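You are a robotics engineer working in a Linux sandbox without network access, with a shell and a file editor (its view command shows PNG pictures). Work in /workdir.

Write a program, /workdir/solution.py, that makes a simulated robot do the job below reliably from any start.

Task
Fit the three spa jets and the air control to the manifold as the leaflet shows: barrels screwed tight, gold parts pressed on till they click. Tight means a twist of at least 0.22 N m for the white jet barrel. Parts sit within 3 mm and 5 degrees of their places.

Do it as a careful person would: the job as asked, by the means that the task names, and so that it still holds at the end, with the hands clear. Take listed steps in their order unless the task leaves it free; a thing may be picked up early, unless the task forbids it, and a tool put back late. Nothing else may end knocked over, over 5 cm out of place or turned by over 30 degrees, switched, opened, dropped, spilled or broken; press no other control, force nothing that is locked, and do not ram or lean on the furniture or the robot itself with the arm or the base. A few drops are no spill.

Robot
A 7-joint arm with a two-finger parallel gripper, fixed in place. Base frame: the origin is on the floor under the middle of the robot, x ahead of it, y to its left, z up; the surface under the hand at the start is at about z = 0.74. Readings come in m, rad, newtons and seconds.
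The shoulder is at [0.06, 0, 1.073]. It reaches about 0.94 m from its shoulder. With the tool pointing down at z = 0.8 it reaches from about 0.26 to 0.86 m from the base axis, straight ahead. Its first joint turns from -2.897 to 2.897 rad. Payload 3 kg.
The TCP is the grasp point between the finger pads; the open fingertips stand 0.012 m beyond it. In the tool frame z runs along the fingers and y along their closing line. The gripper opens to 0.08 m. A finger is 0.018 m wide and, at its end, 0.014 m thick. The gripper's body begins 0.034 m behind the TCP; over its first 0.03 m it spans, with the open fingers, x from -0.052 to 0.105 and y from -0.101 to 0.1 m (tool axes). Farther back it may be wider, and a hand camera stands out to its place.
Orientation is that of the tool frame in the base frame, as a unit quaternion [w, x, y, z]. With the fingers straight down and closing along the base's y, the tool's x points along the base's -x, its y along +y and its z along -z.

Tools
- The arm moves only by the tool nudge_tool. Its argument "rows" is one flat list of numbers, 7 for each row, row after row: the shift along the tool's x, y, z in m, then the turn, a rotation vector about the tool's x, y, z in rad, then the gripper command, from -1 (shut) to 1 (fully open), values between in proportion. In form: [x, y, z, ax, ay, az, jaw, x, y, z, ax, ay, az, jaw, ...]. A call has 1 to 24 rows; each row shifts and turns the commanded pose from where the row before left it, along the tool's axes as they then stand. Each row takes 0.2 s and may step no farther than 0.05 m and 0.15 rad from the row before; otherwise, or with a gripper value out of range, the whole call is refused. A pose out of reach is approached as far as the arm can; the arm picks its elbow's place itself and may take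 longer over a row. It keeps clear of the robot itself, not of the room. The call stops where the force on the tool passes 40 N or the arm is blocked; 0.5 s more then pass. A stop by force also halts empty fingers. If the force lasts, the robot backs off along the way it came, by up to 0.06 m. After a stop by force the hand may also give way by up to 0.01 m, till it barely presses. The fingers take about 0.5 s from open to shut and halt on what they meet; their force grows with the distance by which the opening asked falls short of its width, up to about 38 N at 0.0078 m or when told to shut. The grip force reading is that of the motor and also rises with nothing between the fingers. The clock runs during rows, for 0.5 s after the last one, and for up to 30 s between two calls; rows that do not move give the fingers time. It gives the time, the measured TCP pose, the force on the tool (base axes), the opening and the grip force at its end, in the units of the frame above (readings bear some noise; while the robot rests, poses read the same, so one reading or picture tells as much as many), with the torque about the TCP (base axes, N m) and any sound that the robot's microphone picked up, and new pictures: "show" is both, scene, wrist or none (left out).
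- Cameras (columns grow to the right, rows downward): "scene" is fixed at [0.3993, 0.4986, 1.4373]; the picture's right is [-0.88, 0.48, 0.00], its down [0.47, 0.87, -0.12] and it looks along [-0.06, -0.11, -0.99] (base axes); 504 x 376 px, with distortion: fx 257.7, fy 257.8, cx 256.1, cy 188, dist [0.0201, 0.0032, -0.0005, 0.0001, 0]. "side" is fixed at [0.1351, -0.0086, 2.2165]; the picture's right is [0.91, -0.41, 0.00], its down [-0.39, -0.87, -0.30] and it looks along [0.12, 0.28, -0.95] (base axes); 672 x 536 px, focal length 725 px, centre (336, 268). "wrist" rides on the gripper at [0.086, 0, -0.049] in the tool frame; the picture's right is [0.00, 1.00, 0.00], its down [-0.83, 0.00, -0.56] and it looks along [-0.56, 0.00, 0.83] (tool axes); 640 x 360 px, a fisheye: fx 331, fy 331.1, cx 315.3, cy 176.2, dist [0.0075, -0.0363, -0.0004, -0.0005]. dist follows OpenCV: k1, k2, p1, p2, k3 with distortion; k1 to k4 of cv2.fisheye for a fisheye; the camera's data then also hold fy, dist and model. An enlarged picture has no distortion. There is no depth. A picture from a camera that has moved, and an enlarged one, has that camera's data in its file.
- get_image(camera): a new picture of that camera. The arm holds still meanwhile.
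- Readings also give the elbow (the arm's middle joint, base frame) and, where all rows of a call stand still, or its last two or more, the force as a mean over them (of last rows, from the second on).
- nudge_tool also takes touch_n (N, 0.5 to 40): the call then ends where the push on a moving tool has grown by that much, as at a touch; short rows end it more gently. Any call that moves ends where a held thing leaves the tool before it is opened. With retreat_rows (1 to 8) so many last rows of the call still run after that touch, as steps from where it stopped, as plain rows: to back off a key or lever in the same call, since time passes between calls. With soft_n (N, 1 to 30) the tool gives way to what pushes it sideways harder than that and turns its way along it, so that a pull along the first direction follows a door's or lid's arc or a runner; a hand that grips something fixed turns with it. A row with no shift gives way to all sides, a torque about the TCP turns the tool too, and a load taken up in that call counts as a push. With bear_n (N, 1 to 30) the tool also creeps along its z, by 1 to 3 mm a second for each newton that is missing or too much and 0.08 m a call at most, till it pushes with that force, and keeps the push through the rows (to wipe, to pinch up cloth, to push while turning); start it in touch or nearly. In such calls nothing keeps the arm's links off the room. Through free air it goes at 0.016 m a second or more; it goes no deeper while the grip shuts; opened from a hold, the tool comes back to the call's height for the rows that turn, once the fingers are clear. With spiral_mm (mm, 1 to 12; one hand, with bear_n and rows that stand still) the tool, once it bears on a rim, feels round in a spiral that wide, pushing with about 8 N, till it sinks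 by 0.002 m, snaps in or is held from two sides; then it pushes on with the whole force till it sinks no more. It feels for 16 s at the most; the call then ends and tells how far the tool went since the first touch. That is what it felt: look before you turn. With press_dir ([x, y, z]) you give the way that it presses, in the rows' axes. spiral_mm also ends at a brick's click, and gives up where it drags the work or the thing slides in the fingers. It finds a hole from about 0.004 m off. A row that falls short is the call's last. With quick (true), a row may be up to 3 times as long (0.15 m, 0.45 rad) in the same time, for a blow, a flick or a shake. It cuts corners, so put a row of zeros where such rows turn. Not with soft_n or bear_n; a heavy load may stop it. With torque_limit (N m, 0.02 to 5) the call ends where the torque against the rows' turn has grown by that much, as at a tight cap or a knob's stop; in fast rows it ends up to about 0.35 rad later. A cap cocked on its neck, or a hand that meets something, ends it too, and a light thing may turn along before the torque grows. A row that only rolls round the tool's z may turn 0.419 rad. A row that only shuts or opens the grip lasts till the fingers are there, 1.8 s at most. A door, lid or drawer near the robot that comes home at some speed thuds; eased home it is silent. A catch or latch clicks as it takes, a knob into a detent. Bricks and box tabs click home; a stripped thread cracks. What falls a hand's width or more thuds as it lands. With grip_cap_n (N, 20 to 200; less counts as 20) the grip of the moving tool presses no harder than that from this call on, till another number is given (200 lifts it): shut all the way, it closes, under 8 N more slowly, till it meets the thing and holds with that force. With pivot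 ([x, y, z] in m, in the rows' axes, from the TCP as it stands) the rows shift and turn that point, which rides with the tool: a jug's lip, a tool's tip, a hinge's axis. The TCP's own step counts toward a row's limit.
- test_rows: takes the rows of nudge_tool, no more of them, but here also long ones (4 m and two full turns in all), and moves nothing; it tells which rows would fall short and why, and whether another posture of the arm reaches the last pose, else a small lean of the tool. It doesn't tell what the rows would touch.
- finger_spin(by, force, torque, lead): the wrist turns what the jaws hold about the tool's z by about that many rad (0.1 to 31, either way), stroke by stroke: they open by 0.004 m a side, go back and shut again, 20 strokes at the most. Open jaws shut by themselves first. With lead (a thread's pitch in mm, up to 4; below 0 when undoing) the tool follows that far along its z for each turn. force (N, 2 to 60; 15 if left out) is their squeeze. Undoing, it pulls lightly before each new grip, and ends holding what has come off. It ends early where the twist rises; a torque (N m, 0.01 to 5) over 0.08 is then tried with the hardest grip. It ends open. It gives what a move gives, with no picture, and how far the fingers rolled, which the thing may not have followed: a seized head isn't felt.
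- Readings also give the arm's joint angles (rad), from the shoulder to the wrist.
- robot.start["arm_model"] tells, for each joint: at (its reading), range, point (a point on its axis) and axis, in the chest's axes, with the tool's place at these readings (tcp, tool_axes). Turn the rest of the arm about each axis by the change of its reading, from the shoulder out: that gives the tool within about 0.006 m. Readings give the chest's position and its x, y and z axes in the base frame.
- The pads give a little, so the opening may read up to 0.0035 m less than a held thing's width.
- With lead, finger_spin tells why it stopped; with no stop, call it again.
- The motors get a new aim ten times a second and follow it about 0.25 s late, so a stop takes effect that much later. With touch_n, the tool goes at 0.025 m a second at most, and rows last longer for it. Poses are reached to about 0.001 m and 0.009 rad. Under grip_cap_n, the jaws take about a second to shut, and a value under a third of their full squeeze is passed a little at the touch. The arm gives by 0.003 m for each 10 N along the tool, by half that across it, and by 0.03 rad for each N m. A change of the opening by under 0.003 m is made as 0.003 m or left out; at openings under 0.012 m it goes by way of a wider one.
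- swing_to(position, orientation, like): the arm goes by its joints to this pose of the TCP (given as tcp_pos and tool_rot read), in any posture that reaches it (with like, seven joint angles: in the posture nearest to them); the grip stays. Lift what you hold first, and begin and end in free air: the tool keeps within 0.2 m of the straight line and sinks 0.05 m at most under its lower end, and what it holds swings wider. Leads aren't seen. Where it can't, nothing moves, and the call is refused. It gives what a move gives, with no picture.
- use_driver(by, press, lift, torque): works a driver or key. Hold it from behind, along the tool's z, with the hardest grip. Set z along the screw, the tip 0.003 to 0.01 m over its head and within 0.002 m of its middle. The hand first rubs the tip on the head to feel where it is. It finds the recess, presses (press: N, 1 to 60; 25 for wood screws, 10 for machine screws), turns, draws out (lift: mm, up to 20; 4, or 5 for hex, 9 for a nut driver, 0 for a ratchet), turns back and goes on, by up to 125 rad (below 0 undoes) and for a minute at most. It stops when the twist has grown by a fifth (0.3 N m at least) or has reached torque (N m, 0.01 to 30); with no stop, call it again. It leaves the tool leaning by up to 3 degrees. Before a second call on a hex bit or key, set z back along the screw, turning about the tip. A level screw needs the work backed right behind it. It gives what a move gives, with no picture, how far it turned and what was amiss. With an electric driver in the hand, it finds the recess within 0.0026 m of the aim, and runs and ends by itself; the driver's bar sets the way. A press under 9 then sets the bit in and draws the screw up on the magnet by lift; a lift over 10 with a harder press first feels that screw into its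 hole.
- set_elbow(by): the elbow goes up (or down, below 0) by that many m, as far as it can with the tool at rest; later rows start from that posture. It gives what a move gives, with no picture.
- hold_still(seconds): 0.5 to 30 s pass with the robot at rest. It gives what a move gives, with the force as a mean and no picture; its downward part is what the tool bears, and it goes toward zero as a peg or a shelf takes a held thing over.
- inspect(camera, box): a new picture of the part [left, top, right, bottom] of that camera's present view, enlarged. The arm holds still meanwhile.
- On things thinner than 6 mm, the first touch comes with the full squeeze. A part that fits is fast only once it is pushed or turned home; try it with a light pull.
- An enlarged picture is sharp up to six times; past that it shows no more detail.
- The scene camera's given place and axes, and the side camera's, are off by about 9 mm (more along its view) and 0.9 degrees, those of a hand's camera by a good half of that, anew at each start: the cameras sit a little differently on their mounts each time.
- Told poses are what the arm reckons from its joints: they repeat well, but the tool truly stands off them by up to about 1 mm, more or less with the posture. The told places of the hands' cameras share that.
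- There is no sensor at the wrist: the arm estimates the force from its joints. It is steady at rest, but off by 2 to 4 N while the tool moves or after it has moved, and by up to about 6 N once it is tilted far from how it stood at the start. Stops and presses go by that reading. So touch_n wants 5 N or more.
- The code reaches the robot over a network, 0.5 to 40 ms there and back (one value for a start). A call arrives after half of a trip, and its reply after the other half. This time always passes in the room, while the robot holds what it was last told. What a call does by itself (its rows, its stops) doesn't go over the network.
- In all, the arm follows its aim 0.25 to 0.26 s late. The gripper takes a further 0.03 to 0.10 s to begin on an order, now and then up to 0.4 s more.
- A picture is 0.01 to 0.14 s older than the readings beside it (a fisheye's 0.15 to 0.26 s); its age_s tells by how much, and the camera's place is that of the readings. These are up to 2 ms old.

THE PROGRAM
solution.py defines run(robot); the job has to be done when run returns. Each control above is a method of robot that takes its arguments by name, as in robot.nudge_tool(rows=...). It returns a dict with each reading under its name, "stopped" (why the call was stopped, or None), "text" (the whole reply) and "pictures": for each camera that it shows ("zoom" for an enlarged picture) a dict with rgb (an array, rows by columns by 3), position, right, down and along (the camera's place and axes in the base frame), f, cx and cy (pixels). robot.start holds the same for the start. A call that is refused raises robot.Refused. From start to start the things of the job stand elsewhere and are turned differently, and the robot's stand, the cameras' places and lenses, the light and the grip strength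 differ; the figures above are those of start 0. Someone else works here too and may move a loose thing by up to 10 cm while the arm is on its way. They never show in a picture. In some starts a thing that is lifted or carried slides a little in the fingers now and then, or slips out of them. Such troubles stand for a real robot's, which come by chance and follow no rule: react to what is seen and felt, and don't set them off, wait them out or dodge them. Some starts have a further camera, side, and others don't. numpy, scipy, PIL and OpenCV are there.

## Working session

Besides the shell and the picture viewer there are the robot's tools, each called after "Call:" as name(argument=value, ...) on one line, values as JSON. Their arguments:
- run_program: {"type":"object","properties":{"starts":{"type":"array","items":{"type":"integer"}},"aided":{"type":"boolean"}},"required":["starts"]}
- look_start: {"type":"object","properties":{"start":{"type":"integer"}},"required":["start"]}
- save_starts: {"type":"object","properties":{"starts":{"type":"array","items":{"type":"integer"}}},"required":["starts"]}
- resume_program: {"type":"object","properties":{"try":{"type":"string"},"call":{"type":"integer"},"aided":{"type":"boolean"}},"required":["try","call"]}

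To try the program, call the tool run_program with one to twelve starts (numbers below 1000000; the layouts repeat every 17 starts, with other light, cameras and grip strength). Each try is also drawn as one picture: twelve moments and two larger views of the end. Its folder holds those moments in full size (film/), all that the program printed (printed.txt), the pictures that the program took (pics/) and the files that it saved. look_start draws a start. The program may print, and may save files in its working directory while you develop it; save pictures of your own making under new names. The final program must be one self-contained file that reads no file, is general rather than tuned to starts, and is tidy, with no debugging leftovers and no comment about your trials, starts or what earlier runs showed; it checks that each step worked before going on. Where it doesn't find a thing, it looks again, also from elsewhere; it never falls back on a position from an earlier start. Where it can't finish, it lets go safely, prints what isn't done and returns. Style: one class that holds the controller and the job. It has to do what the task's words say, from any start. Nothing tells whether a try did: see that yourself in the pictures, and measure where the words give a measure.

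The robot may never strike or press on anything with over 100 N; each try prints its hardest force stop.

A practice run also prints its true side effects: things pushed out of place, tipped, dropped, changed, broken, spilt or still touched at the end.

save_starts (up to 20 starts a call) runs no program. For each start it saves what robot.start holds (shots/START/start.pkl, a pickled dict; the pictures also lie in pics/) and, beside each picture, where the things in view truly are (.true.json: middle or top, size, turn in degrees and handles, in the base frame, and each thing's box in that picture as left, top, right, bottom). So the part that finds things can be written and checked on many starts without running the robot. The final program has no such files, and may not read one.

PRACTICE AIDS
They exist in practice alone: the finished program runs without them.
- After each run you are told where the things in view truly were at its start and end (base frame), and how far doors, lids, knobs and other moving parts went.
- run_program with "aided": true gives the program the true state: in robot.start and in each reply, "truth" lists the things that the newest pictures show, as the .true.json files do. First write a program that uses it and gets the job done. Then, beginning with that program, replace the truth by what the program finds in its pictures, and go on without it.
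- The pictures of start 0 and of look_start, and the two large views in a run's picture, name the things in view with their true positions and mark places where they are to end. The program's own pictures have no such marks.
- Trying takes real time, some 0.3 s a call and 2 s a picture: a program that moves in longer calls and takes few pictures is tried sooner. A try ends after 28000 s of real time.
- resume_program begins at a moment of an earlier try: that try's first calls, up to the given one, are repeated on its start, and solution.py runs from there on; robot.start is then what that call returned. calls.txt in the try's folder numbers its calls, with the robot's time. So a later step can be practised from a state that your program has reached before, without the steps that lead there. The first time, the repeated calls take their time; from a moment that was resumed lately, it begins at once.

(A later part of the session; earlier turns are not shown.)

```bash
cd /workdir; sed -n 620,1010p dev/sol.py
```

```text
            return 0.8 * self.screening(point, pose, blocks) if roomy else np.inf

        pose = self.cheapest(options, penalty)
        if pose is None:
            raise Setback("there is no view of the place")
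        self.travel(pose)

    # ---------------------------------------------------------------- matching shapes to edges

    def outline(self, shape, eye):
        """Points and tangents of the edges that show to an eye given in the part's own frame."""
        r, z = shape.section.T
        dr, dz = (np.roll(shape.section, -1, 0) - shape.section).T
        away, bearing = np.hypot(*eye[:2]) + 1e-6, np.arctan2(eye[1], eye[0])
        turn = np.linspace(0, 2 * np.pi, 90, endpoint=False)
        facing = dz[:, None] * (away * np.cos(turn - bearing) - r[:, None]) > (dr * (eye[2] - z))[:, None]
        before = np.roll(facing, 1, 0)
        i, j = np.nonzero(np.where(shape.crease[:, None], facing | before, facing != before) & (r[:, None] > 0))
        c, s = np.cos(turn[j]), np.sin(turn[j])
        points, tangents = [np.c_[r[i] * c, r[i] * s, z[i]]], [np.c_[-s, c, 0 * c]]
        for i in np.nonzero(dz > 0.5 * MM)[0]:
            grazing = (r[i] + dr[i] / dz[i] * (eye[2] - z[i])) / away
            if abs(grazing) < 1:
                count = int(np.hypot(dr[i], dz[i]) / MM) + 1
                share = (np.arange(count)[:, None] + 0.5) / count
                for sign in (-1, 1):
                    outward = self.level(bearing + sign * np.arccos(grazing))
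                    side = dr[i] * outward + dz[i] * UP
                    points.append(r[i] * outward + z[i] * UP + share * side)
                    tangents.append(np.tile(self.unit(side), (count, 1)))
        points, tangents = np.vstack(points), np.vstack(tangents)
        march = points[:, None] + self.unit(eye - points)[:, None] * np.arange(0.5, 60, 0.6)[:, None] * MM
        shown = ~self.within(shape.solid, march).any(1)
        return points[shown], tangents[shown]

    def edges(self, picture, shape, foot, axis):
        """A part's expected edges: their offsets from its foot, their pixels and their normals."""
        frame = self.frame(axis)
        points, tangents = self.outline(shape, frame @ (self.camera(picture)[0] - foot))
        points, tangents = points @ frame, tangents @ frame
        pixels = self.project(picture, foot + points)
        along = self.unit(self.project(picture, foot + points + 1e-4 * tangents) - pixels)
        return points, pixels, along[:, ::-1] * [1, -1]

    def snap(self, picture, pixels, normals, reach):
        """The way along each normal to the nearest clear edge, and how much to trust it."""
        steps = np.arange(-reach - 1.5, reach + 1.6, 0.5)
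        strip = self.sample(picture.soft, pixels[:, None] + normals[:, None] * steps[:, None])
        slope = np.linalg.norm(strip[:, 2:] - strip[:, :-2], axis=-1)
        left, mid, right, steps = slope[:, :-2], slope[:, 1:-1], slope[:, 2:], steps[2:-2]
        peaks = np.where((mid >= left) & (mid > right), np.sqrt(mid) * np.exp(-(steps / reach) ** 2), 0)
        best = np.arange(len(pixels)), peaks.argmax(1)
        left, mid, right = left[best], mid[best], right[best]
        way = steps[best[1]] + 0.25 * np.clip((left - right) / np.minimum(left - 2 * mid + right, -1e-9), -2, 2)
        usable = (peaks[best] > 0) & (pixels.min(1) > 3) & (pixels.max(1) < len(picture.soft) - 4)
        return way, np.clip(mid / picture.grain - 1, 0, 1) * usable

    @staticmethod
    def best_shift(picture, pixels, normals, reach):
        """The shift in pixels that lays these edges best onto the picture's, and its score."""
        reach, size = int(reach / 2) + 1, picture.ridges.shape[1]
        ridges = np.pad(picture.ridges, ((0, 0), (2 * reach,) * 2, (2 * reach,) * 2))
        bins = np.round(np.arctan2(normals[:, 1], normals[:, 0]) / np.pi * 8).astype(int) % 8
        total = np.zeros((2 * reach + 1,) * 2, np.float32)
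        for (u, v), direction in zip(np.round((pixels - 0.5) / 2).astype(int) + reach, bins):
            if min(u, v) >= 0 and max(u, v) < size + 2 * reach:
                total += ridges[direction, v:v + 2 * reach + 1, u:u + 2 * reach + 1]
        row, column = np.unravel_index(total.argmax(), total.shape)
        return 2.0 * (np.array([column, row]) - reach), total.max() / len(pixels)

    def unhidden(self, picture, points):
        """Which points the manifold and its fitted parts don't hide from the camera."""
        toward = self.unit(self.camera(picture)[0] - points)
        march = points[:, None] + toward[:, None] * np.arange(2, 70, 2.5)[:, None] * MM
        return ~self.in_manifold(march.reshape(-1, 3)).reshape(len(points), -1).any(1)

    def can_rest(self, thing):
        """Whether a loose part could lie as it seems to: neither sunk into something nor afloat."""
        skin, centre = self.skin(thing.shape, thing.foot, thing.axis), self.middle(thing)
        lowest, plate = skin[:, 2].min(), self.ports[0, 2]
        perched = self.beneath(centre, np.array(self.stack_blocks())).any()
        borne = perched or -0.004 < lowest - self.table < 0.03 or abs(lowest - plate) < 0.005
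        return borne and self.in_manifold(skin).mean() < 0.1

    def refine(self, pictures, shape, foot, axis, slack, basis):
        """Moves a part onto the pictures' edges; slack is its play along and about the basis."""
        pivot = foot + axis * shape.height / 2
        spread = np.r_[slack, np.full(2 * len(pictures) - 2, 0.5 * MM)]
        scales = [self.scale(picture, pivot) for picture in pictures]

        def state(x):
            x = x * spread
            drifts = np.r_[0, 0, x[6:]].reshape(-1, 2) * np.array(scales)[:, None]
            return Rotation.from_rotvec(basis @ x[3:6]).as_matrix(), pivot + basis @ x[:3], drifts

        def misses(x):
            turn, centre, drifts = state(x)
            return np.concatenate([
                ((self.project(picture, centre + points @ turn.T) + drift - goals) * normals).sum(1)
                / max(1.0, 0.3 * MM * scale)
                for picture, scale, drift, (points, goals, normals) in zip(pictures, scales, drifts, links)])

        x = np.zeros(len(spread))
        for reach in (1.4, 0.8, 0.5):
            turn, centre, drifts = state(x)
            now = centre + turn @ (foot - pivot)
            links, trust, shown = [], [], []
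            for picture, scale, drift in zip(pictures, scales, drifts):
                points, pixels, normals = self.edges(picture, shape, now, turn @ axis)
                way, weight = self.snap(picture, pixels + drift, normals, max(2.0, reach * MM * scale))
                links.append(((points + now - centre) @ turn, pixels + drift + normals * way[:, None], normals))
                trust.append(weight)
                shown.append(self.unhidden(picture, now + points) if slack == LOOSE else np.ones(len(points)))
            shown = np.concatenate(shown)
            trust = np.concatenate(trust) * shown
            x = least_squares(lambda x: np.r_[x, 0.5 * trust * np.arcsinh(2 * misses(x))], x, max_nfev=6).x
        turn, centre, _ = state(x)
        thing = Record(shape=shape, foot=centre + turn @ (foot - pivot), axis=turn @ axis,
                       support=np.mean(trust * (np.abs(misses(x)) < 1)) / max(shown.mean(), 0.75))
        thing.support *= slack != LOOSE or self.can_rest(thing)
        return thing

    def match(self, pictures, guesses, search, slack, basis=np.eye(3), keep=1):
        """The best supported part among guesses (shape, foot, axis, normal of its plane of drift)."""
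        ranked = []
        for shape, foot, axis, normal in guesses:
            centre = foot + axis * shape.height / 2
            planes, offsets, total = [0.01 * normal], [0.0], 0.0
            for picture in pictures:
                eye, axes = self.camera(picture)
                _, pixels, normals = self.edges(picture, shape, foot, axis)
                shift, score = self.best_shift(picture, pixels, normals, search * self.scale(picture, centre))
                ray = axes @ np.r_[(self.project(picture, centre) + shift - picture.centre) / picture.f, 1]
                across = self.frame(self.unit(ray))[:2]
                planes, offsets, total = planes + list(across), offsets + list(across @ (eye - centre)), total + score
            moved = np.linalg.lstsq(planes, offsets, rcond=None)[0]
            ranked.append((total - 30 * np.linalg.norm(planes @ moved - offsets), shape, foot + moved, axis))
        ranked.sort(key=lambda entry: -entry[0])
        fits = [self.refine(pictures, *entry[1:], slack, basis) for entry in ranked[:keep]]
        return max(fits, key=lambda fit: fit.support)

    # ---------------------------------------------------------------- finding things

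    def ground(self, middle, half, cell, height):
        """A square grid of points at this height, rows along y."""
        ticks = np.arange(-half, half, cell)
        return np.stack(np.broadcast_arrays(middle[0] + ticks[None], middle[1] + ticks[:, None], height), -1)

    def best_place(self, grid, layers, headings, rate):
        """The place and heading that rate best; rate reads the layers by offsets along and ahead."""
        cell, size = grid[0, 1, 0] - grid[0, 0, 0], len(grid)
        pad = int(0.25 / cell)
        layers = [np.pad(layer, pad, mode="edge") for layer in layers]
        best = -np.inf, None, None
        for heading in headings:
            def read(layer, alongs, aheads, heading=heading):
                offsets = [along * self.level(heading) + ahead * self.level(heading + np.pi / 2)
                           for along, ahead in product(alongs, aheads)]
                corners = np.round(np.array(offsets)[:, :2] / cell).astype(int) + pad
                return np.array([layers[layer][j:j + size, i:i + size] for i, j in corners])
            rating = rate(read)
            place = np.unravel_index(rating.argmax(), rating.shape)
            if rating[place] > best[0]:
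                best = rating[place], grid[place].copy(), heading
        return best

    def spot_manifold(self, picture):
        """Looks for the white plate with four darker ports in a row; tells how well it matched."""
        grid = self.ground((0.2, 0.0), 0.8, 4 * MM, self.table + PLATE_HEIGHT + 0.006)
        pale = self.sample(picture.rgb.min(2), self.project(picture, grid)) * self.in_view(picture, grid) + 5
        layers = [np.log(cv2.GaussianBlur(pale, (0, 0), 1)),
                  cv2.erode(np.log(cv2.GaussianBlur(pale, (0, 0), 2)), np.ones((3, 3)))]
        row = (np.arange(4) - 1.5) * PORT_PITCH

        def rate(read):
            plate = read(0, (-0.15, -PORT_PITCH, 0, PORT_PITCH, 0.15), (-0.025, 0.025))
            white = plate.mean(0)
            ports = np.minimum(white - read(1, row, [0]).max(0), 0.6)
            beside = white - np.maximum(read(0, row, [-0.065]).mean(0), read(0, row, [0.065]).mean(0))
            return ports + np.minimum(ports, beside) - 2 * (white - plate.min(0))

        rating, middle, heading = self.best_place(grid, layers, np.radians(np.arange(0, 180, 2)), rate)
        if rating > 0.15:
            middle[2] = self.table + PLATE_HEIGHT
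            self.heading = self.azimuth(middle) + (heading - self.azimuth(middle)) % np.pi
            self.ports = middle + np.outer(row, self.level(self.heading))
        return rating

    def calibrate(self, pictures):
        """Solves for the camera's true mount and the ports' places from views of the ports."""
        shape, given, links = self.shapes["port"], self.mount.copy(), []
        sightings = [(n, port) for n, port in product(range(len(pictures)), range(4))
                     if self.in_view(pictures[n], self.ports[port] + 0.02 * UP, 40)]

        def state(x):
            drifts = x[15:].reshape(-1, 2) * [[picture.f / 0.2] for picture in pictures]
            return x[:6], np.c_[x[6:14].reshape(4, 2), np.full(4, x[14])], drifts

        def misses(x):
            mount, ports, drifts = state(x)
            return [((self.project(pictures[n], ports[port] + points, mount) + drifts[n] - goals) * normals).sum(1)
                    for (n, port), (points, goals, normals) in zip(sightings, links)]

        x = np.r_[given, self.ports[:, :2].ravel(), self.ports[0, 2], np.zeros(2 * len(pictures))]
        for reach in (None, 5, 3, 2):
            drifts, links, trust = state(x)[2], [], []
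            for n, port in sightings:
                picture, foot = pictures[n], self.ports[port]
                points, pixels, normals = self.edges(picture, shape, foot, UP)
                if reach is None:
                    shift = self.best_shift(picture, pixels, normals, 0.028 * self.scale(picture, foot))[0]
                    weight = np.full(len(pixels), 0.2)
                else:
                    way, weight = self.snap(picture, pixels + drifts[n], normals, reach)
                    shift = drifts[n] + normals * way[:, None]
                links.append((points, pixels + shift, normals))
                trust.append(weight)
            weights, sharp = 0.3 * np.concatenate(trust), 4.0 if reach is None else 0.7
            x = least_squares(lambda x: np.r_[(x[:6] - given) / 0.01, x[15:] / (0.3 * MM),
                                              weights * np.arcsinh(np.concatenate(misses(x)) / sharp)],
                              x, x_scale=MM, max_nfev=10).x
            self.mount, self.ports, _ = state(x)
        self.table = self.ports[0, 2] - PLATE_HEIGHT
        row = self.ports[3] - self.ports[0]
        self.heading = self.wrap(np.arctan2(row[1], row[0]), self.heading)
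        support = np.median([np.mean(weight * (np.abs(miss) < 1)) for weight, miss in zip(trust, misses(x))])
        spacing = np.linalg.norm(np.diff(self.ports, axis=0), axis=1)
        return support > 0.5 and np.ptp(spacing) < 2 * MM

    def hues_at(self, picture, alongs, aheads, height):
        points = np.array([[self.manifold_point(along, ahead, height) for along in alongs] for ahead in aheads])
        return self.sample(picture.hues, self.project(picture, points))[self.in_view(picture, points)]

    def learn_hues(self, picture):
        """Takes the hues of the bare table and of white from the manifold's surroundings."""
        beside = self.hues_at(picture, np.linspace(-0.25, 0.25, 50), (-0.11, -0.08, 0.08, 0.11), 0)
        plate = self.hues_at(picture, (-PORT_PITCH, 0, PORT_PITCH), np.linspace(-0.03, 0.03, 9), PLATE_HEIGHT)
        self.table_hue, self.white_hue = np.median(beside, 0), np.median(plate, 0)

    def labels_behind(self, picture):
        """Whether the ports' labels face away from the robot, which puts AIR at the other end."""
        alongs = np.add.outer((np.arange(4) - 1.5) * PORT_PITCH, np.linspace(-0.012, 0.012, 13)).ravel()
        ahead, behind = (self.hues_at(picture, alongs, side * np.linspace(0.032, 0.04, 5), PLATE_HEIGHT)[:, 2]
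                         for side in (1, -1))
        return behind.std() > 2 * ahead.std()

    def map_table(self, pictures):
        """Finds the table's outline and the foot of the leaflet; tells whether the leaflet showed."""
        grid = self.ground(self.manifold_point(0), 0.76, 4 * MM, self.table)
        bare = np.zeros(grid.shape[:2], np.float32)
        seen = np.zeros(grid.shape[:2], bool)
        for picture in pictures:
            hues = self.sample(cv2.GaussianBlur(picture.hues, (0, 0), 1), self.project(picture, grid))
            shown = self.in_view(picture, grid)
            bare[shown & (np.linalg.norm((hues - self.table_hue)[..., :2], axis=-1) < 0.085)] = 1
            seen |= shown
        solid = cv2.morphologyEx(bare.astype(np.uint8), cv2.MORPH_OPEN, np.ones((7, 7), np.uint8))
        _, labels, stats, _ = cv2.connectedComponentsWithStats(solid)
        top = grid[labels == 1 + stats[1:, cv2.CC_STAT_AREA].argmax()]
        self.table_edge = cv2.convexHull(top[:, :2].astype(np.float32))
        front = np.linspace(-0.2, 0.2, 15)

        def rate(read):
            edge = read(0, front, (0.005, 0.015)).mean(0) + read(1, front, (-0.005, -0.03)).mean(0)
            ends = (read(0, (-LEAFLET_HALF - 0.008, LEAFLET_HALF + 0.008), (-0.008, -0.016)).mean(0)
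                    + read(1, (-LEAFLET_HALF + 0.006, LEAFLET_HALF - 0.006), (-0.008, -0.016)).mean(0))
            return edge + 0.5 * ends - 2 + 0.5 * read(2, (-0.2, 0.2), (-0.12,)).min(0)

        inside = np.zeros(grid.shape[:2], np.float32)
        cv2.fillConvexPoly(inside, np.round((self.table_edge - grid[0, 0, :2]) / (4 * MM)).astype(np.int32), 1)
        layers = [cv2.GaussianBlur(layer, (0, 0), 0.8) for layer in (bare, seen * (1 - bare) * inside, inside)]
        rating, foot, heading = self.best_place(grid, layers, self.heading + np.radians(np.arange(-45, 46)), rate)
        if rating > 0.5:
            self.leaflet = foot, heading
        return rating > 0.5

    def inside_table(self, point):
        """How far inside the table's edge the point lies."""
        return cv2.pointPolygonTest(self.table_edge, (float(point[0]), float(point[1])), True)

    def shade(self, grid, eye, blocks, margin):
        """The cells of a level grid that these blocks, grown by the margin, hide from the eye."""
        mask = np.zeros(grid.shape[:2], np.uint8)
        cell, height = grid[0, 1, 0] - grid[0, 0, 0], grid[0, 0, 2]
        for x, y, heading, length, width, rounding, top, bottom in blocks:
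            corners = []
            for angle in (np.arange(12) + 0.5) * np.pi / 6:
                c, s = np.cos(angle), np.sin(angle)
                along, ahead = np.sign(c) * length + c * (rounding + margin), np.sign(s) * width + s * (rounding + margin)
                corner = [x, y, 0] + along * self.level(heading) + ahead * self.level(heading + np.pi / 2)
                for z in (bottom, min(top, eye[2] - 0.02)):
                    corners.append((eye + (corner - eye) * (eye[2] - height) / (eye[2] - z) - grid[0, 0])[:2] / cell)
            cv2.fillConvexPoly(mask, cv2.convexHull(np.round(corners).astype(np.int32)), 1)
        return mask > 0

    @staticmethod
    def disc(cells):
        return cv2.getStructuringElement(cv2.MORPH_ELLIPSE, (2 * int(cells) + 1,) * 2)

    def tints(self, hues):
        """Which of these hues are of which colour."""
        red, blue, light = np.moveaxis(hues - self.white_hue, -1, 0)
        return {"blue": (blue > 0.25) & (red < -0.15), "red": (red > 0.55) & (blue > -0.3),
                "gold": (blue < -0.5) & (red < -0.45 * blue), "black": light < -0.9}

    def dark_loops(self, light, cell):
        """The middles of black bands as long as a gasket is wide, however it is tilted."""
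        band = (cv2.morphologyEx(light, cv2.MORPH_BLACKHAT, self.disc(0.008 / cell)) > 0.25) & (light < -0.82)
        band = cv2.morphologyEx(band.astype(np.uint8), cv2.MORPH_OPEN, self.disc(1))
        middles = np.zeros_like(band)
        for contour in cv2.findContours(band, cv2.RETR_EXTERNAL, cv2.CHAIN_APPROX_NONE)[0]:
            middle, sides, _ = cv2.minAreaRect(contour)
            if 0.034 < max(sides) * cell < 0.066 and min(sides) * cell > 0.012:
                cv2.circle(middles, np.round(middle).astype(int), 5, 1, -1)
        return middles > 0

    def blobs(self, picture):
        """Patches of the parts' colours, seen from above, and the cells that were seen well."""
        eye, cell, plate = self.camera(picture)[0], 1.5 * MM, self.ports[0, 2]
        drop = eye[2] - self.table - 0.02
        grid = self.ground(eye, 1.1 * drop, cell, self.table + 0.02)
        blur = max(0.5, 0.4 * cell * picture.f / drop)
        hues = self.sample(cv2.GaussianBlur(picture.hues, (0, 0), blur), self.project(picture, grid))
        red, blue, light = (hues - self.white_hue).transpose(2, 0, 1)

        def grown(mask, by):
            return cv2.dilate(mask.astype(np.uint8), self.disc(by / cell)) > 0

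        on_table = np.zeros(grid.shape[:2], np.uint8)
        edge = eye[:2] + (self.table_edge - eye[:2]) * drop / (drop + 0.02)
        cv2.fillConvexPoly(on_table, np.round((edge - grid[0, 0, :2]) / cell).astype(np.int32), 1)
        shown = self.in_view(picture, grid)
        usable = (shown & (on_table > 0) & ~self.shade(grid, eye, self.leaflet_blocks(), 0.008)
                  & ~self.shade(grid, eye, self.stack_blocks(), 0.005))
        manifold = self.shade(grid, eye, self.manifold_blocks(), 0.005)
        clean = (*self.manifold_point(0, -0.006)[:2], self.heading, PLATE_HALF[0] - 0.008, 0.032, 0, plate, plate)
        on_plate = self.shade(grid, eye, [clean], 0)
        masks = self.tints(hues)
        brown = (red > 0.12) & (blue < -0.12) & ~masks["red"] & ~grown(masks["gold"], 0.004)
        turn = np.arange(16) * np.pi / 8
        ring = [np.sort([np.roll(light, np.round(radius / cell * np.array([np.sin(a), np.cos(a)])).astype(int), (0, 1))
                         for a in turn], 0) for radius in (0.009, 0.019, 0.028)]
        darkness = np.minimum(ring[0][8], ring[2][8]) - ring[1][12]
        masks["black"] = grown((darkness > 0.3) & (ring[1][12] < -0.9), 0.006)
        if "gasket" in self.upset:
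            masks["black"] |= self.dark_loops(light + np.maximum(np.maximum(red, blue), 0), cell)
        taken = grown(masks["blue"] | masks["red"] | masks["gold"] | brown, 0.007) | grown(masks["black"], 0.024)
        contrast = cv2.morphologyEx(light, cv2.MORPH_GRADIENT, self.disc(2))
        foreign = np.linalg.norm((hues - self.table_hue)[..., :2], axis=-1) > 0.075
        floor = (on_plate & bool(self.upset) | ~manifold) & ~grown(on_table == 0, 0.008)
        masks["pale"] = foreign & (contrast > 0.3) & ~taken & floor
        masks["brown"] = brown
        whole = ~grown(~shown, 0.003)
        steep = np.linalg.norm(grid[..., :2] - eye[:2], axis=-1) < 0.9 * drop
        found = []
        for colour, mask in masks.items():
            mask = cv2.morphologyEx((mask & usable).astype(np.uint8), cv2.MORPH_CLOSE, self.disc(4))
            for contour in cv2.findContours(mask, cv2.RETR_EXTERNAL, cv2.CHAIN_APPROX_NONE)[0]:
                (u, v), sides, angle = cv2.minAreaRect(contour)
                place = int(round(v)), int(round(u))
                if (cv2.contourArea(contour) * cell ** 2 > 50e-6 and steep[place]
                        and whole[contour[:, 0, 1], contour[:, 0, 0]].all()):
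                    found.append(Record(colour=colour, point=grid[place], length=max(sides) * cell,
                                        breadth=min(sides) * cell, on_plate=on_plate[place],
                                        heading=np.radians(angle + 90 * (sides[0] < sides[1]))))
        clear = ~grown(~(usable & (on_plate | ~manifold)), 0.02) & ~grown(~shown, 0.045) & steep
        return found, grid, clear

    def find_again(self, thing, picture):
        """A known part as it shows in a new picture, near its place and in the same attitude."""
        return self.match([picture], [(thing.shape, thing.foot, thing.axis, UP)], 0.006, UPRIGHT)

    def note_things(self, picture):
        """Brings the list of loose parts, and the gasket strip's place, up to date with a picture."""
        blobs, grid, clear = self.blobs(picture)
        eye, found = self.camera(picture)[0], []
        for blob in blobs:
            if blob.colour == "brown" and 0.2 < blob.length < 0.25 and blob.breadth < 0.085:
                self.strip = eye + (blob.point - eye) * (eye[2] - self.table - STRIP_HEIGHT) / (eye[2] - blob.point[2]), blob.heading
        for blob in blobs:
            shapes = [self.shapes[kind] for kind in PARTS if PARTS[kind][0] == blob.colour]
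            if not shapes or blob.length > 0.12:
                continue
            floor = self.ports[0, 2] if blob.on_plate else self.table
            if blob.colour == "black" and self.strip is not None:
                floor += PEG_HEIGHT * (np.linalg.norm((self.pegs() - blob.point)[:, :2], axis=1).min() < 0.025)
            guesses = []
            for shape in shapes:
                centre = eye + (blob.point - eye) * (eye[2] - floor - shape.height / 2) / (eye[2] - blob.point[2])
                guesses.append((shape, centre - UP * shape.height / 2, UP, UP))
            thing = self.match([picture], guesses, 0.018, UPRIGHT, keep=2)
```

```bash
cd /workdir; sed -n 1010,1400p dev/sol.py
```

```text
            thing = self.match([picture], guesses, 0.018, UPRIGHT, keep=2)
            thing.sure = thing.support > SURE
            if not thing.sure:
                thing.shape, thing.foot = min(guesses, key=lambda guess: abs(2.1 * guess[0].radius - blob.length))[:2]
            if thing.sure or all(np.linalg.norm(self.middle(thing) - place) > 0.02 for place in self.phantoms):
                found.append(thing)
        kept = []
        for thing in self.things:
            centre = self.middle(thing)
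            spot = eye + (centre - eye) * (eye[2] - grid[0, 0, 2]) / (eye[2] - centre[2])
            column, row = np.round((spot - grid[0, 0])[:2] / (1.5 * MM)).astype(int)
            twins = [new for new in found if np.linalg.norm((self.middle(new) - centre)[:2]) < 0.022]
            in_sight = min(row, column) >= 0 and max(row, column) < len(grid) and clear[row, column]
            if any(new.sure for new in twins):
                continue
            if thing.sure and (not in_sight or self.find_again(thing, picture).support > SURE):
                found = [new for new in found if all(new is not twin for twin in twins)]
                kept.append(thing)
            elif not twins and not in_sight:
                kept.append(thing)
        for thing in sorted(found, key=lambda new: -new.support):
            if all(np.linalg.norm((self.middle(thing) - self.middle(other))[:2])
                   > max(0.022, other.sure * (other.shape.radius + 0.007)) for other in kept):
                kept.append(thing)
        self.things = kept

    # ---------------------------------------------------------------- the survey

    def overview(self, point, yaw):
        """A wide picture from high over a point of the table."""
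        pose = self.within_reach(self.view_pose(np.r_[point[:2], self.table], yaw, 0.36, 0.237, 0.43))
        self.travel(pose)
        return self.shoot()

    def find_manifold(self):
        """Looks where the fixed cameras suggest, then all round; gives a picture of the manifold."""
        places = []
        for name, shot in self.robot.start["pictures"].items():
            if name != "wrist" and self.spot_manifold(self.develop(shot)) > 0.15:
                places.append((self.manifold_point(0.04), self.heading))
        for azimuth in (0.6, 0.0, -0.6, 1.2, -1.2, 0.3, -0.3, 0.9, -0.9):
            places.append((SHOULDER + 0.52 * self.level(azimuth), azimuth + np.pi / 2))
        for point, yaw in places:
            picture = self.overview(point, yaw)
            rating = self.spot_manifold(picture)
            if rating > 0.15 and np.linalg.norm((self.manifold_point(0.04) - point)[:2]) > 0.05:
                picture = self.overview(self.manifold_point(0.04), self.heading)
                rating = self.spot_manifold(picture)
            if rating > 0.5:
                return picture
        raise Unfinished("the manifold wasn't found")

    def measure_ports(self, overview):
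        """Calibrates the camera on the ports; each port ends placed as seen in the fitting posture."""
        views = [(along, 0, 0, 0.25, 0.15) for along in (np.arange(4) - 1.5) * PORT_PITCH]
        views += [(0.041, 0, -0.45, 0, 0.2), (0.041, -3.0, 0, 0.25, 0.15), (-0.041, -3.0, 0.55, 0.05, 0.19)]
        pictures = []
        for along, turn, pitch, rise, distance in views:
            point = self.manifold_point(along, 0, PLATE_HEIGHT + 0.013)
            for share in (1, 0.7, 0.4, 0):
                pose = self.view_pose(point, self.heading + turn, share * pitch, rise, distance)
                if len(pictures) < 4 or self.handy(pose) and self.clearance(pose, self.opening, self.obstacles()) > 0.03:
                    self.travel(pose)
                    pictures.append(self.shoot(point, 0.48 * distance))
                    break
        if not self.calibrate([overview] + pictures):
            raise Setback("the ports didn't show clearly")
        for port, picture in zip(self.ports, pictures):
            port[:2] = self.refine([picture], self.shapes["port"], port, UP, UPRIGHT, np.eye(3)).foot[:2]
        return pictures[:4]

    def survey(self):
        self.set_opening(0.0)
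        for _ in range(3):
            try:
                pictures = [self.find_manifold()]
                pictures += [self.overview(self.manifold_point(along), self.heading) for along in (0.38, -0.3)]
                self.learn_hues(pictures[0])
                self.map_table(pictures)
                close_ups = self.measure_ports(pictures[0])
                break
            except (Setback, self.robot.Refused) as setback:
                print(f"Looking for the manifold again: {setback}.")
        else:
            raise Unfinished("the manifold's ports couldn't be measured")
        self.learn_hues(pictures[0])
        self.map_table(pictures)
        if self.labels_behind(close_ups[1]):
            self.ports = self.ports[::-1]
        for picture in pictures:
            self.note_things(picture)

    # ---------------------------------------------------------------- looking for parts

    def missing(self):
        return [step for step in STEPS if step not in self.fitted]

    def candidates(self, kind):
        colour = self.shapes[kind].colour
        return [thing for thing in self.things
                if thing.shape.kind == kind or not thing.sure and thing.shape.colour == colour]

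    def all_seen(self, kind):
        return len(self.candidates(kind)) >= sum(wanted == kind for wanted, _ in self.missing())

    def is_fitted(self, thing):
        """Whether what was seen is one of the parts already in place."""
        rise = (thing.shape.seat + thing.shape.height / 2) * UP
        return any(np.linalg.norm(self.ports[port] + rise - self.middle(thing)) < 0.008
                   for kind, port in self.fitted if kind == thing.shape.kind)

    def forget(self, thing):
        self.things = [other for other in self.things if other is not thing]

    def plan_looks(self, kind):
        """The looks of a search, the nearest first; only a part that fell is likely to be under or on the manifold."""
        wide = [(self.look_over, self.manifold_point(along, ahead))
                for along, ahead in product((0.04, -0.22, 0.3, -0.48, 0.56), (0, 0.14, -0.12))]
        close = [(self.look_under, self.manifold_point(along, ahead))
                 for along, ahead in product((-0.1, 0, 0.1), (0.04, -0.04))]
        close += [(partial(self.look_on_stack, kind), place) for place in self.ports]
        return [look for looks in ([wide + close] if kind in self.upset else [wide, close])
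                for look in sorted(looks, key=lambda look: np.linalg.norm((look[1] - self.focus)[:2]))]

    def search(self, kind):
        """Goes on looking till no such part is missed; where none at all shows, it starts over once."""
        for _ in range(2):
            if self.looks is None:
                self.looks = self.plan_looks(kind)
            while self.looks and not self.all_seen(kind):
                look, place = self.looks.pop(0)
                with suppress(Setback):
                    look(place)
            if self.candidates(kind):
                return
            self.looks, self.phantoms = None, []
            self.upset.add(kind)
        raise Unfinished(f"no {kind} was found")

    def look_over(self, place):
        self.note_things(self.overview(place, self.heading))

    def look_under(self, place):
        """Looks at a place beside the pipe, in under the plate's edge."""
        ahead = self.level(self.heading + np.pi / 2)
        outward = ahead * np.sign((place - self.manifold_point(0)) @ ahead)
        self.go_look(place, self.heading, like=np.cos(0.55) * UP + np.sin(0.55) * outward)
        self.note_things(self.shoot())

    def look_on_stack(self, kind, place):
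        """Looks for a loose part perched on the port at this place."""
        shape, port = self.shapes[kind], np.linalg.norm(self.ports - place, axis=1).argmin()
        centre = place + UP * (self.stack_top(port) + shape.height / 4)
        self.go_look(centre, self.heading)
        thing = self.study(centre, [shape])[0]
        if thing.support > SEATED and not self.is_fitted(thing):
            self.things = [other for other in self.things
                           if np.linalg.norm(self.middle(other) - self.middle(thing)) > 0.02] + [thing]

    def find_astray(self, kind, port):
        """Looks for a part that slipped or didn't go home; tells whether it sits right on its port."""
        self.focus, self.astray, self.looks, self.phantoms = self.astray, None, None, []
        self.upset.add(kind)
        if np.linalg.norm((self.ports[port] - self.focus)[:2]) < 0.06 and self.shapes[kind].colour != "gold":
            if kind == "gasket":
                self.push_gasket_down(port)
            seen = self.see_on_port(kind, port, -np.pi / 2, 0.07)
            if seen.support > SEATED and self.is_home(seen, port, self.play(kind)):
                return True
        over_plate = self.gaps(self.focus[None], np.array(self.manifold_blocks()[:1]))[0, 0] <= 0
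        self.go_look(np.r_[self.focus[:2], self.table + PLATE_HEIGHT * over_plate], self.heading, distance=0.26)
        self.note_things(self.shoot())
        return False

    def attitudes(self, centre, shapes, leaning):
        """Guesses at how one of these parts lies round a point: at rest on a flat top, or leaning."""
        for shape in shapes:
            tilts = np.arange(1, 11) * (0.15 if shape.kind == "gasket" else 0.29) if leaning else self.rest_tilts(shape)
            for tilt in tilts:
                for heading in np.arange(24 if 0.03 < tilt < 3.11 else 1) * np.pi / 12:
                    axis = np.cos(tilt) * UP + np.sin(tilt) * self.level(heading)
                    yield shape, centre - axis * shape.height / 2, axis, UP

    def study(self, centre, shapes, hints=()):
        """Works out from two views what lies round a point, and how; gives it and the last picture."""
        pictures = [self.shoot(centre, 0.055)]
        self.go_look(centre, self.pose[3], unlike=self.unit(self.eye(self.pose) - centre))
        pictures.append(self.shoot(centre, 0.055))
        fits = [self.refine(pictures, hint.shape, hint.foot, hint.axis, LOOSE, np.eye(3)) for hint in hints]
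        for leaning in (False, True):
            fits.append(self.match(pictures, self.attitudes(centre, shapes, leaning), 0.025, LOOSE, keep=6))
            if fits[-1].support > 0.7:
                break
        thing = max(fits, key=lambda fit: fit.support)
        thing.sure = True
        if thing.shape.kind == "gasket" and thing.axis[2] < 0:
            thing.foot, thing.axis = thing.foot + thing.axis * thing.shape.height, -thing.axis
        if thing.axis[2] > 0.997:
            thing.foot, thing.axis = self.middle(thing) - UP * thing.shape.height / 2, UP
        return thing, pictures[1]

    def examine(self, thing):
        """Looks at a thing from close by; gives it as it stands now, if it is there, and the picture of it."""
        colour, centre = thing.shape.colour, self.middle(thing)
        grasp = self.plan_grasp(thing, self.heading)
        self.go_look(centre, *((self.heading, 0.0) if grasp is None else grasp.pose[3:]))
        picture = self.shoot()
        self.note_things(picture)
        alike = [other for other in self.things
                 if other.shape.colour == colour and np.linalg.norm((self.middle(other) - centre)[:2]) < 0.04]
        if not alike:
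            if thing.sure:
                self.focus, self.looks = centre, None
                self.look_over(centre)
            else:
                self.phantoms.append(centre)
            return None, picture
        found = min(alike, key=lambda other: np.linalg.norm(self.middle(other) - centre))
        if found is thing or not found.sure or found.shape.kind in self.upset:
            kinds = {wanted for wanted, _ in self.missing() if self.shapes[wanted].colour == colour}
            seen, picture = self.study(self.middle(found), [self.shapes[name] for name in sorted(kinds)], [thing])
            self.forget(found)
            if seen.support < STUDIED or self.is_fitted(seen):
                self.phantoms.append(self.middle(found))
                return None, picture
            self.things.append(seen)
            found = seen
        return found, picture

    # ---------------------------------------------------------------- picking up and setting down

    def on_peg(self, thing):
        return (thing.shape.kind == "gasket" and self.strip is not None and thing.axis[2] > 0.96
                and np.linalg.norm((self.pegs() - thing.foot) / [0.03, 0.03, 0.007], axis=1).min() < 1)

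    def pegs(self):
        """Where the gaskets' feet lie on the strip."""
        middle, heading = self.strip
        return np.r_[middle[:2], self.table + PEG_HEIGHT] + np.outer((-1, 0, 1), PEG_PITCH * self.level(heading))

    @staticmethod
    def upright_pitch(axis):
        """The pitch that stands a held part upright, given its axis in the tool's frame."""
        return np.arctan2(axis[0], -axis[2])

    def floor_under(self, thing):
        """The height of the flat top that a thing lies on."""
        flats, centre = np.array(self.manifold_blocks() + self.strip_blocks()[:1]), self.middle(thing)
        under = (self.gaps(centre[None], flats)[0] < thing.shape.radius) & (flats[:, 6] < centre[2])
        return flats[under, 6].max(initial=self.table)

    def grasp_pose(self, thing, floor, yaw, pitch, hold):
        """The pose and the width at which the fingers take a thing: by its wall, squarely or anyhow."""
        shape, (_, across, along) = thing.shape, self.orient(yaw, pitch).T
        if hold == "wall":
            inward = self.unit(across - thing.axis * (across @ thing.axis))
            tip, width = thing.foot - WALL_OFFSET * inward - 0.003 * UP, WALL_WIDTH
        elif hold == "anyhow":
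            skin = self.skin(shape, thing.foot, thing.axis)
            reach = skin @ across
            contacts = np.array([skin[np.abs(reach - end) < MM].mean(0) for end in (reach.min(), reach.max())])
            tip, width = contacts.mean(0) + along * (np.ptp(contacts @ along) / 2 + 0.004), np.ptp(reach)
        elif thing.axis[2] > 0.9:
            lean = np.linalg.norm(np.cross(along, thing.axis))
            tip, width = thing.foot + thing.axis * (shape.grip - 0.012 + 0.009 * lean), shape.width
        else:
            depth = 0.008 if thing.axis[2] > -0.1 else 0.0045
            tip, width = thing.foot + thing.axis * shape.waist + depth * along, 2 * shape.radius
        return self.over(floor, np.r_[tip - 0.012 * along, yaw, pitch]), width

    def grasp_ways(self, thing, near):
        """The ways (yaw, pitch, hold) to take a thing: the proper ones, and those that only get it out of a corner."""
        round_about, slanted = near + np.arange(-36, 37) * np.pi / 18, np.arange(-0.58, 1.0, 0.08)
        yaws, pitches = round_about, slanted
        if thing.axis[2] > 0.995:
            pitches = (0, 0.12, -0.12, 0.25, -0.25, 0.38, -0.38, 0.5, -0.5, 0.62, 0.74, 0.86)
        elif thing.axis[2] > -0.995:
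            yaws = np.arctan2(thing.axis[1], thing.axis[0]) + np.arange(-2, 3) * np.pi
        proper = list(product(yaws, pitches, ["square"]))
        if thing.shape.kind == "gasket" and not self.on_peg(thing) and thing.axis[2] > 0.6:
            proper += product(round_about, [0.0], ["wall"])
        return proper, product(round_about, slanted[1::2], ["anyhow"])

    def grasp_options(self, thing, near, ways):
        """The grasps in these ways that the arm reaches, each with its cost."""
        top, floor = thing.foot[2] + self.underside(thing.shape, -thing.axis), self.floor_under(thing)
        for yaw, pitch, hold in ways:
            pose, width = self.grasp_pose(thing, floor, yaw, pitch, hold)
            rot = self.orient(yaw, pitch)
            back = max((top + 0.03 - pose[2]) / np.cos(pitch), 0.02 + 0.04 * abs(np.sin(pitch)))
            above = pose - np.r_[back * rot[:, 2], 0, 0]
            if self.reachable(pose) and self.reachable(above):
                cost = 0.15 * abs(yaw - near) + 2 * abs(pitch)
                if hold == "anyhow":
                    cost += abs(np.sin(2 * np.arccos(np.clip(thing.axis @ rot[:, 1], -1, 1))))
                elif hold == "wall":
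                    cost -= 3 + 4 * (thing.axis @ rot[:, 1] - np.hypot(*thing.axis[:2]))
                else:
                    needed = self.upright_pitch(thing.axis @ rot)
                    cost += 2.5 * min(abs(needed), 0.6) + 6 * abs(needed - np.clip(needed, *SETTING_PITCH))
                if not self.handy(pose):
                    cost += 1 + 4 * abs(np.sin(yaw - self.azimuth(pose)) * pitch)
                for play in (0.016, 0.008):
                    opening = min(width + play, 0.021 if hold == "wall" else 0.08)
                    yield cost + 0.3 * (play < 0.01), Record(pose=pose, above=above, width=width, hold=hold, opening=opening)

    def plan_grasp(self, thing, near, without=(), room=0.0025):
        """The best grasp with this much room round the hand, its yaw near the given one if nothing speaks against it."""
        blocks = self.obstacles(without=[thing, *without])
        blocks[self.beneath(self.middle(thing), blocks), 6] -= 0.003
        columns = np.c_[blocks[:, :7], np.zeros(len(blocks))]

        def penalty(grasp):
            least = np.inf
            for pose, near_by in zip(np.linspace(grasp.pose, grasp.above, 4), (blocks, blocks, blocks, columns)):
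                least = min(least, self.clearance(pose, grasp.opening, near_by))
                if least < room:
                    return np.inf
            return 100 * max(0.010 - least, 0) + 0.4 * self.screening(self.middle(thing), grasp.above, blocks)

        proper, makeshift = (self.grasp_options(thing, near, ways) for ways in self.grasp_ways(thing, near))
        return self.cheapest(proper, penalty) or self.cheapest(makeshift, penalty)

    def troubles(self, place, within):
        """How often a part was tried near this place in this step."""
        return sum(np.linalg.norm((snag - place)[:2]) < within for snag in self.snags)

    def pick(self, kind, port):
        """Takes a part of this kind so that it can be held upright over the port."""
        def reluctance(thing):
            return (np.linalg.norm((self.middle(thing) - self.focus)[:2]) + 0.5 * (thing.shape.kind != kind)
                    + 0.3 * max(self.troubles(self.middle(thing), 0.02) - 1, 0))

        for _ in range(10):
            if len(self.snags) > 2 * ATTEMPTS:
                raise Unfinished(f"no {kind} could be taken")
            self.search(kind)
            thing, picture = self.examine(min(self.candidates(kind), key=reluctance))
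            if thing is None or thing.shape.kind != kind:
                continue
            self.snags.append(self.middle(thing))
            grasp = self.plan_grasp(thing, self.pose[3])
            if grasp is None and self.make_room(thing):
                continue
            self.fetch(thing, picture, grasp or self.plan_grasp(thing, self.pose[3], room=-0.002))
            if self.fitting_yaw(port) is not None:
                return
            self.set_down()
        raise Setback(f"no {kind} could be taken upright")

    def make_room(self, thing):
        """Stands a part that keeps the hand from this one farther off; tells whether there was such a part."""
        others = [other for other in self.things if other is not thing]
        grasp = self.plan_grasp(thing, self.heading, others) or self.plan_grasp(thing, self.heading, others, -0.002)
        for other in others if grasp else ():
            if min(self.clearance(pose, grasp.opening, np.array([self.block(other)]))
                   for pose in np.linspace(grasp.pose, grasp.above, 4)) < 0.0025:
                other, picture = self.examine(other)
                if other is not None:
                    self.fetch(other, picture, self.plan_grasp(other, self.pose[3]))
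                    self.set_down(shunned=self.middle(thing))
                self.focus = self.middle(thing)
                return True
        return False

    def fetch(self, thing, picture, grasp):
        """Goes to just above a thing, makes sure of its place and takes it."""
        if grasp is None:
            raise Setback(f"the fingers have no room round the {thing.shape.kind}")
        self.opening = grasp.opening
        self.travel(grasp.above)
        close = self.shoot(self.middle(thing), 0.045)
        seen = self.find_again(thing, close)
        if seen.support > 0.35 and np.linalg.norm(seen.foot - thing.foot) < 0.004:
            thing.foot = self.refine([close, picture], thing.shape, seen.foot, thing.axis, STANDING, np.eye(3)).foot
        elif self.screening(self.middle(thing), self.pose, self.obstacles(without=[thing])) < 1:
            raise Setback(f"the {thing.shape.kind} is no longer where it was")
        self.take(thing, grasp)

    def take(self, thing, grasp):
        """Goes down on a thing from just above it, shuts the fingers and frees it from where it lies."""
        shape, by_wall, anyhow = thing.shape, grasp.hold == "wall", grasp.hold == "anyhow"
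        pose = self.grasp_pose(thing, self.floor_under(thing), *grasp.pose[3:], grasp.hold)[0]
        above = grasp.above + pose - grasp.pose
        self.move(above, pose, touch_n=12)
        short = np.linalg.norm(self.pose[:3] - pose[:3])
        if not (short < 0.014 if anyhow else short < 0.002 and self.move(pose, speed=0.02)):
            self.move(above, speed=0.05)
            self.bumps.append(pose)
            raise Setback(f"the fingers met something on their way to the {shape.kind}")
        soft = shape.kind == "gasket" and grasp.width > GASKET_SQUASHED
```

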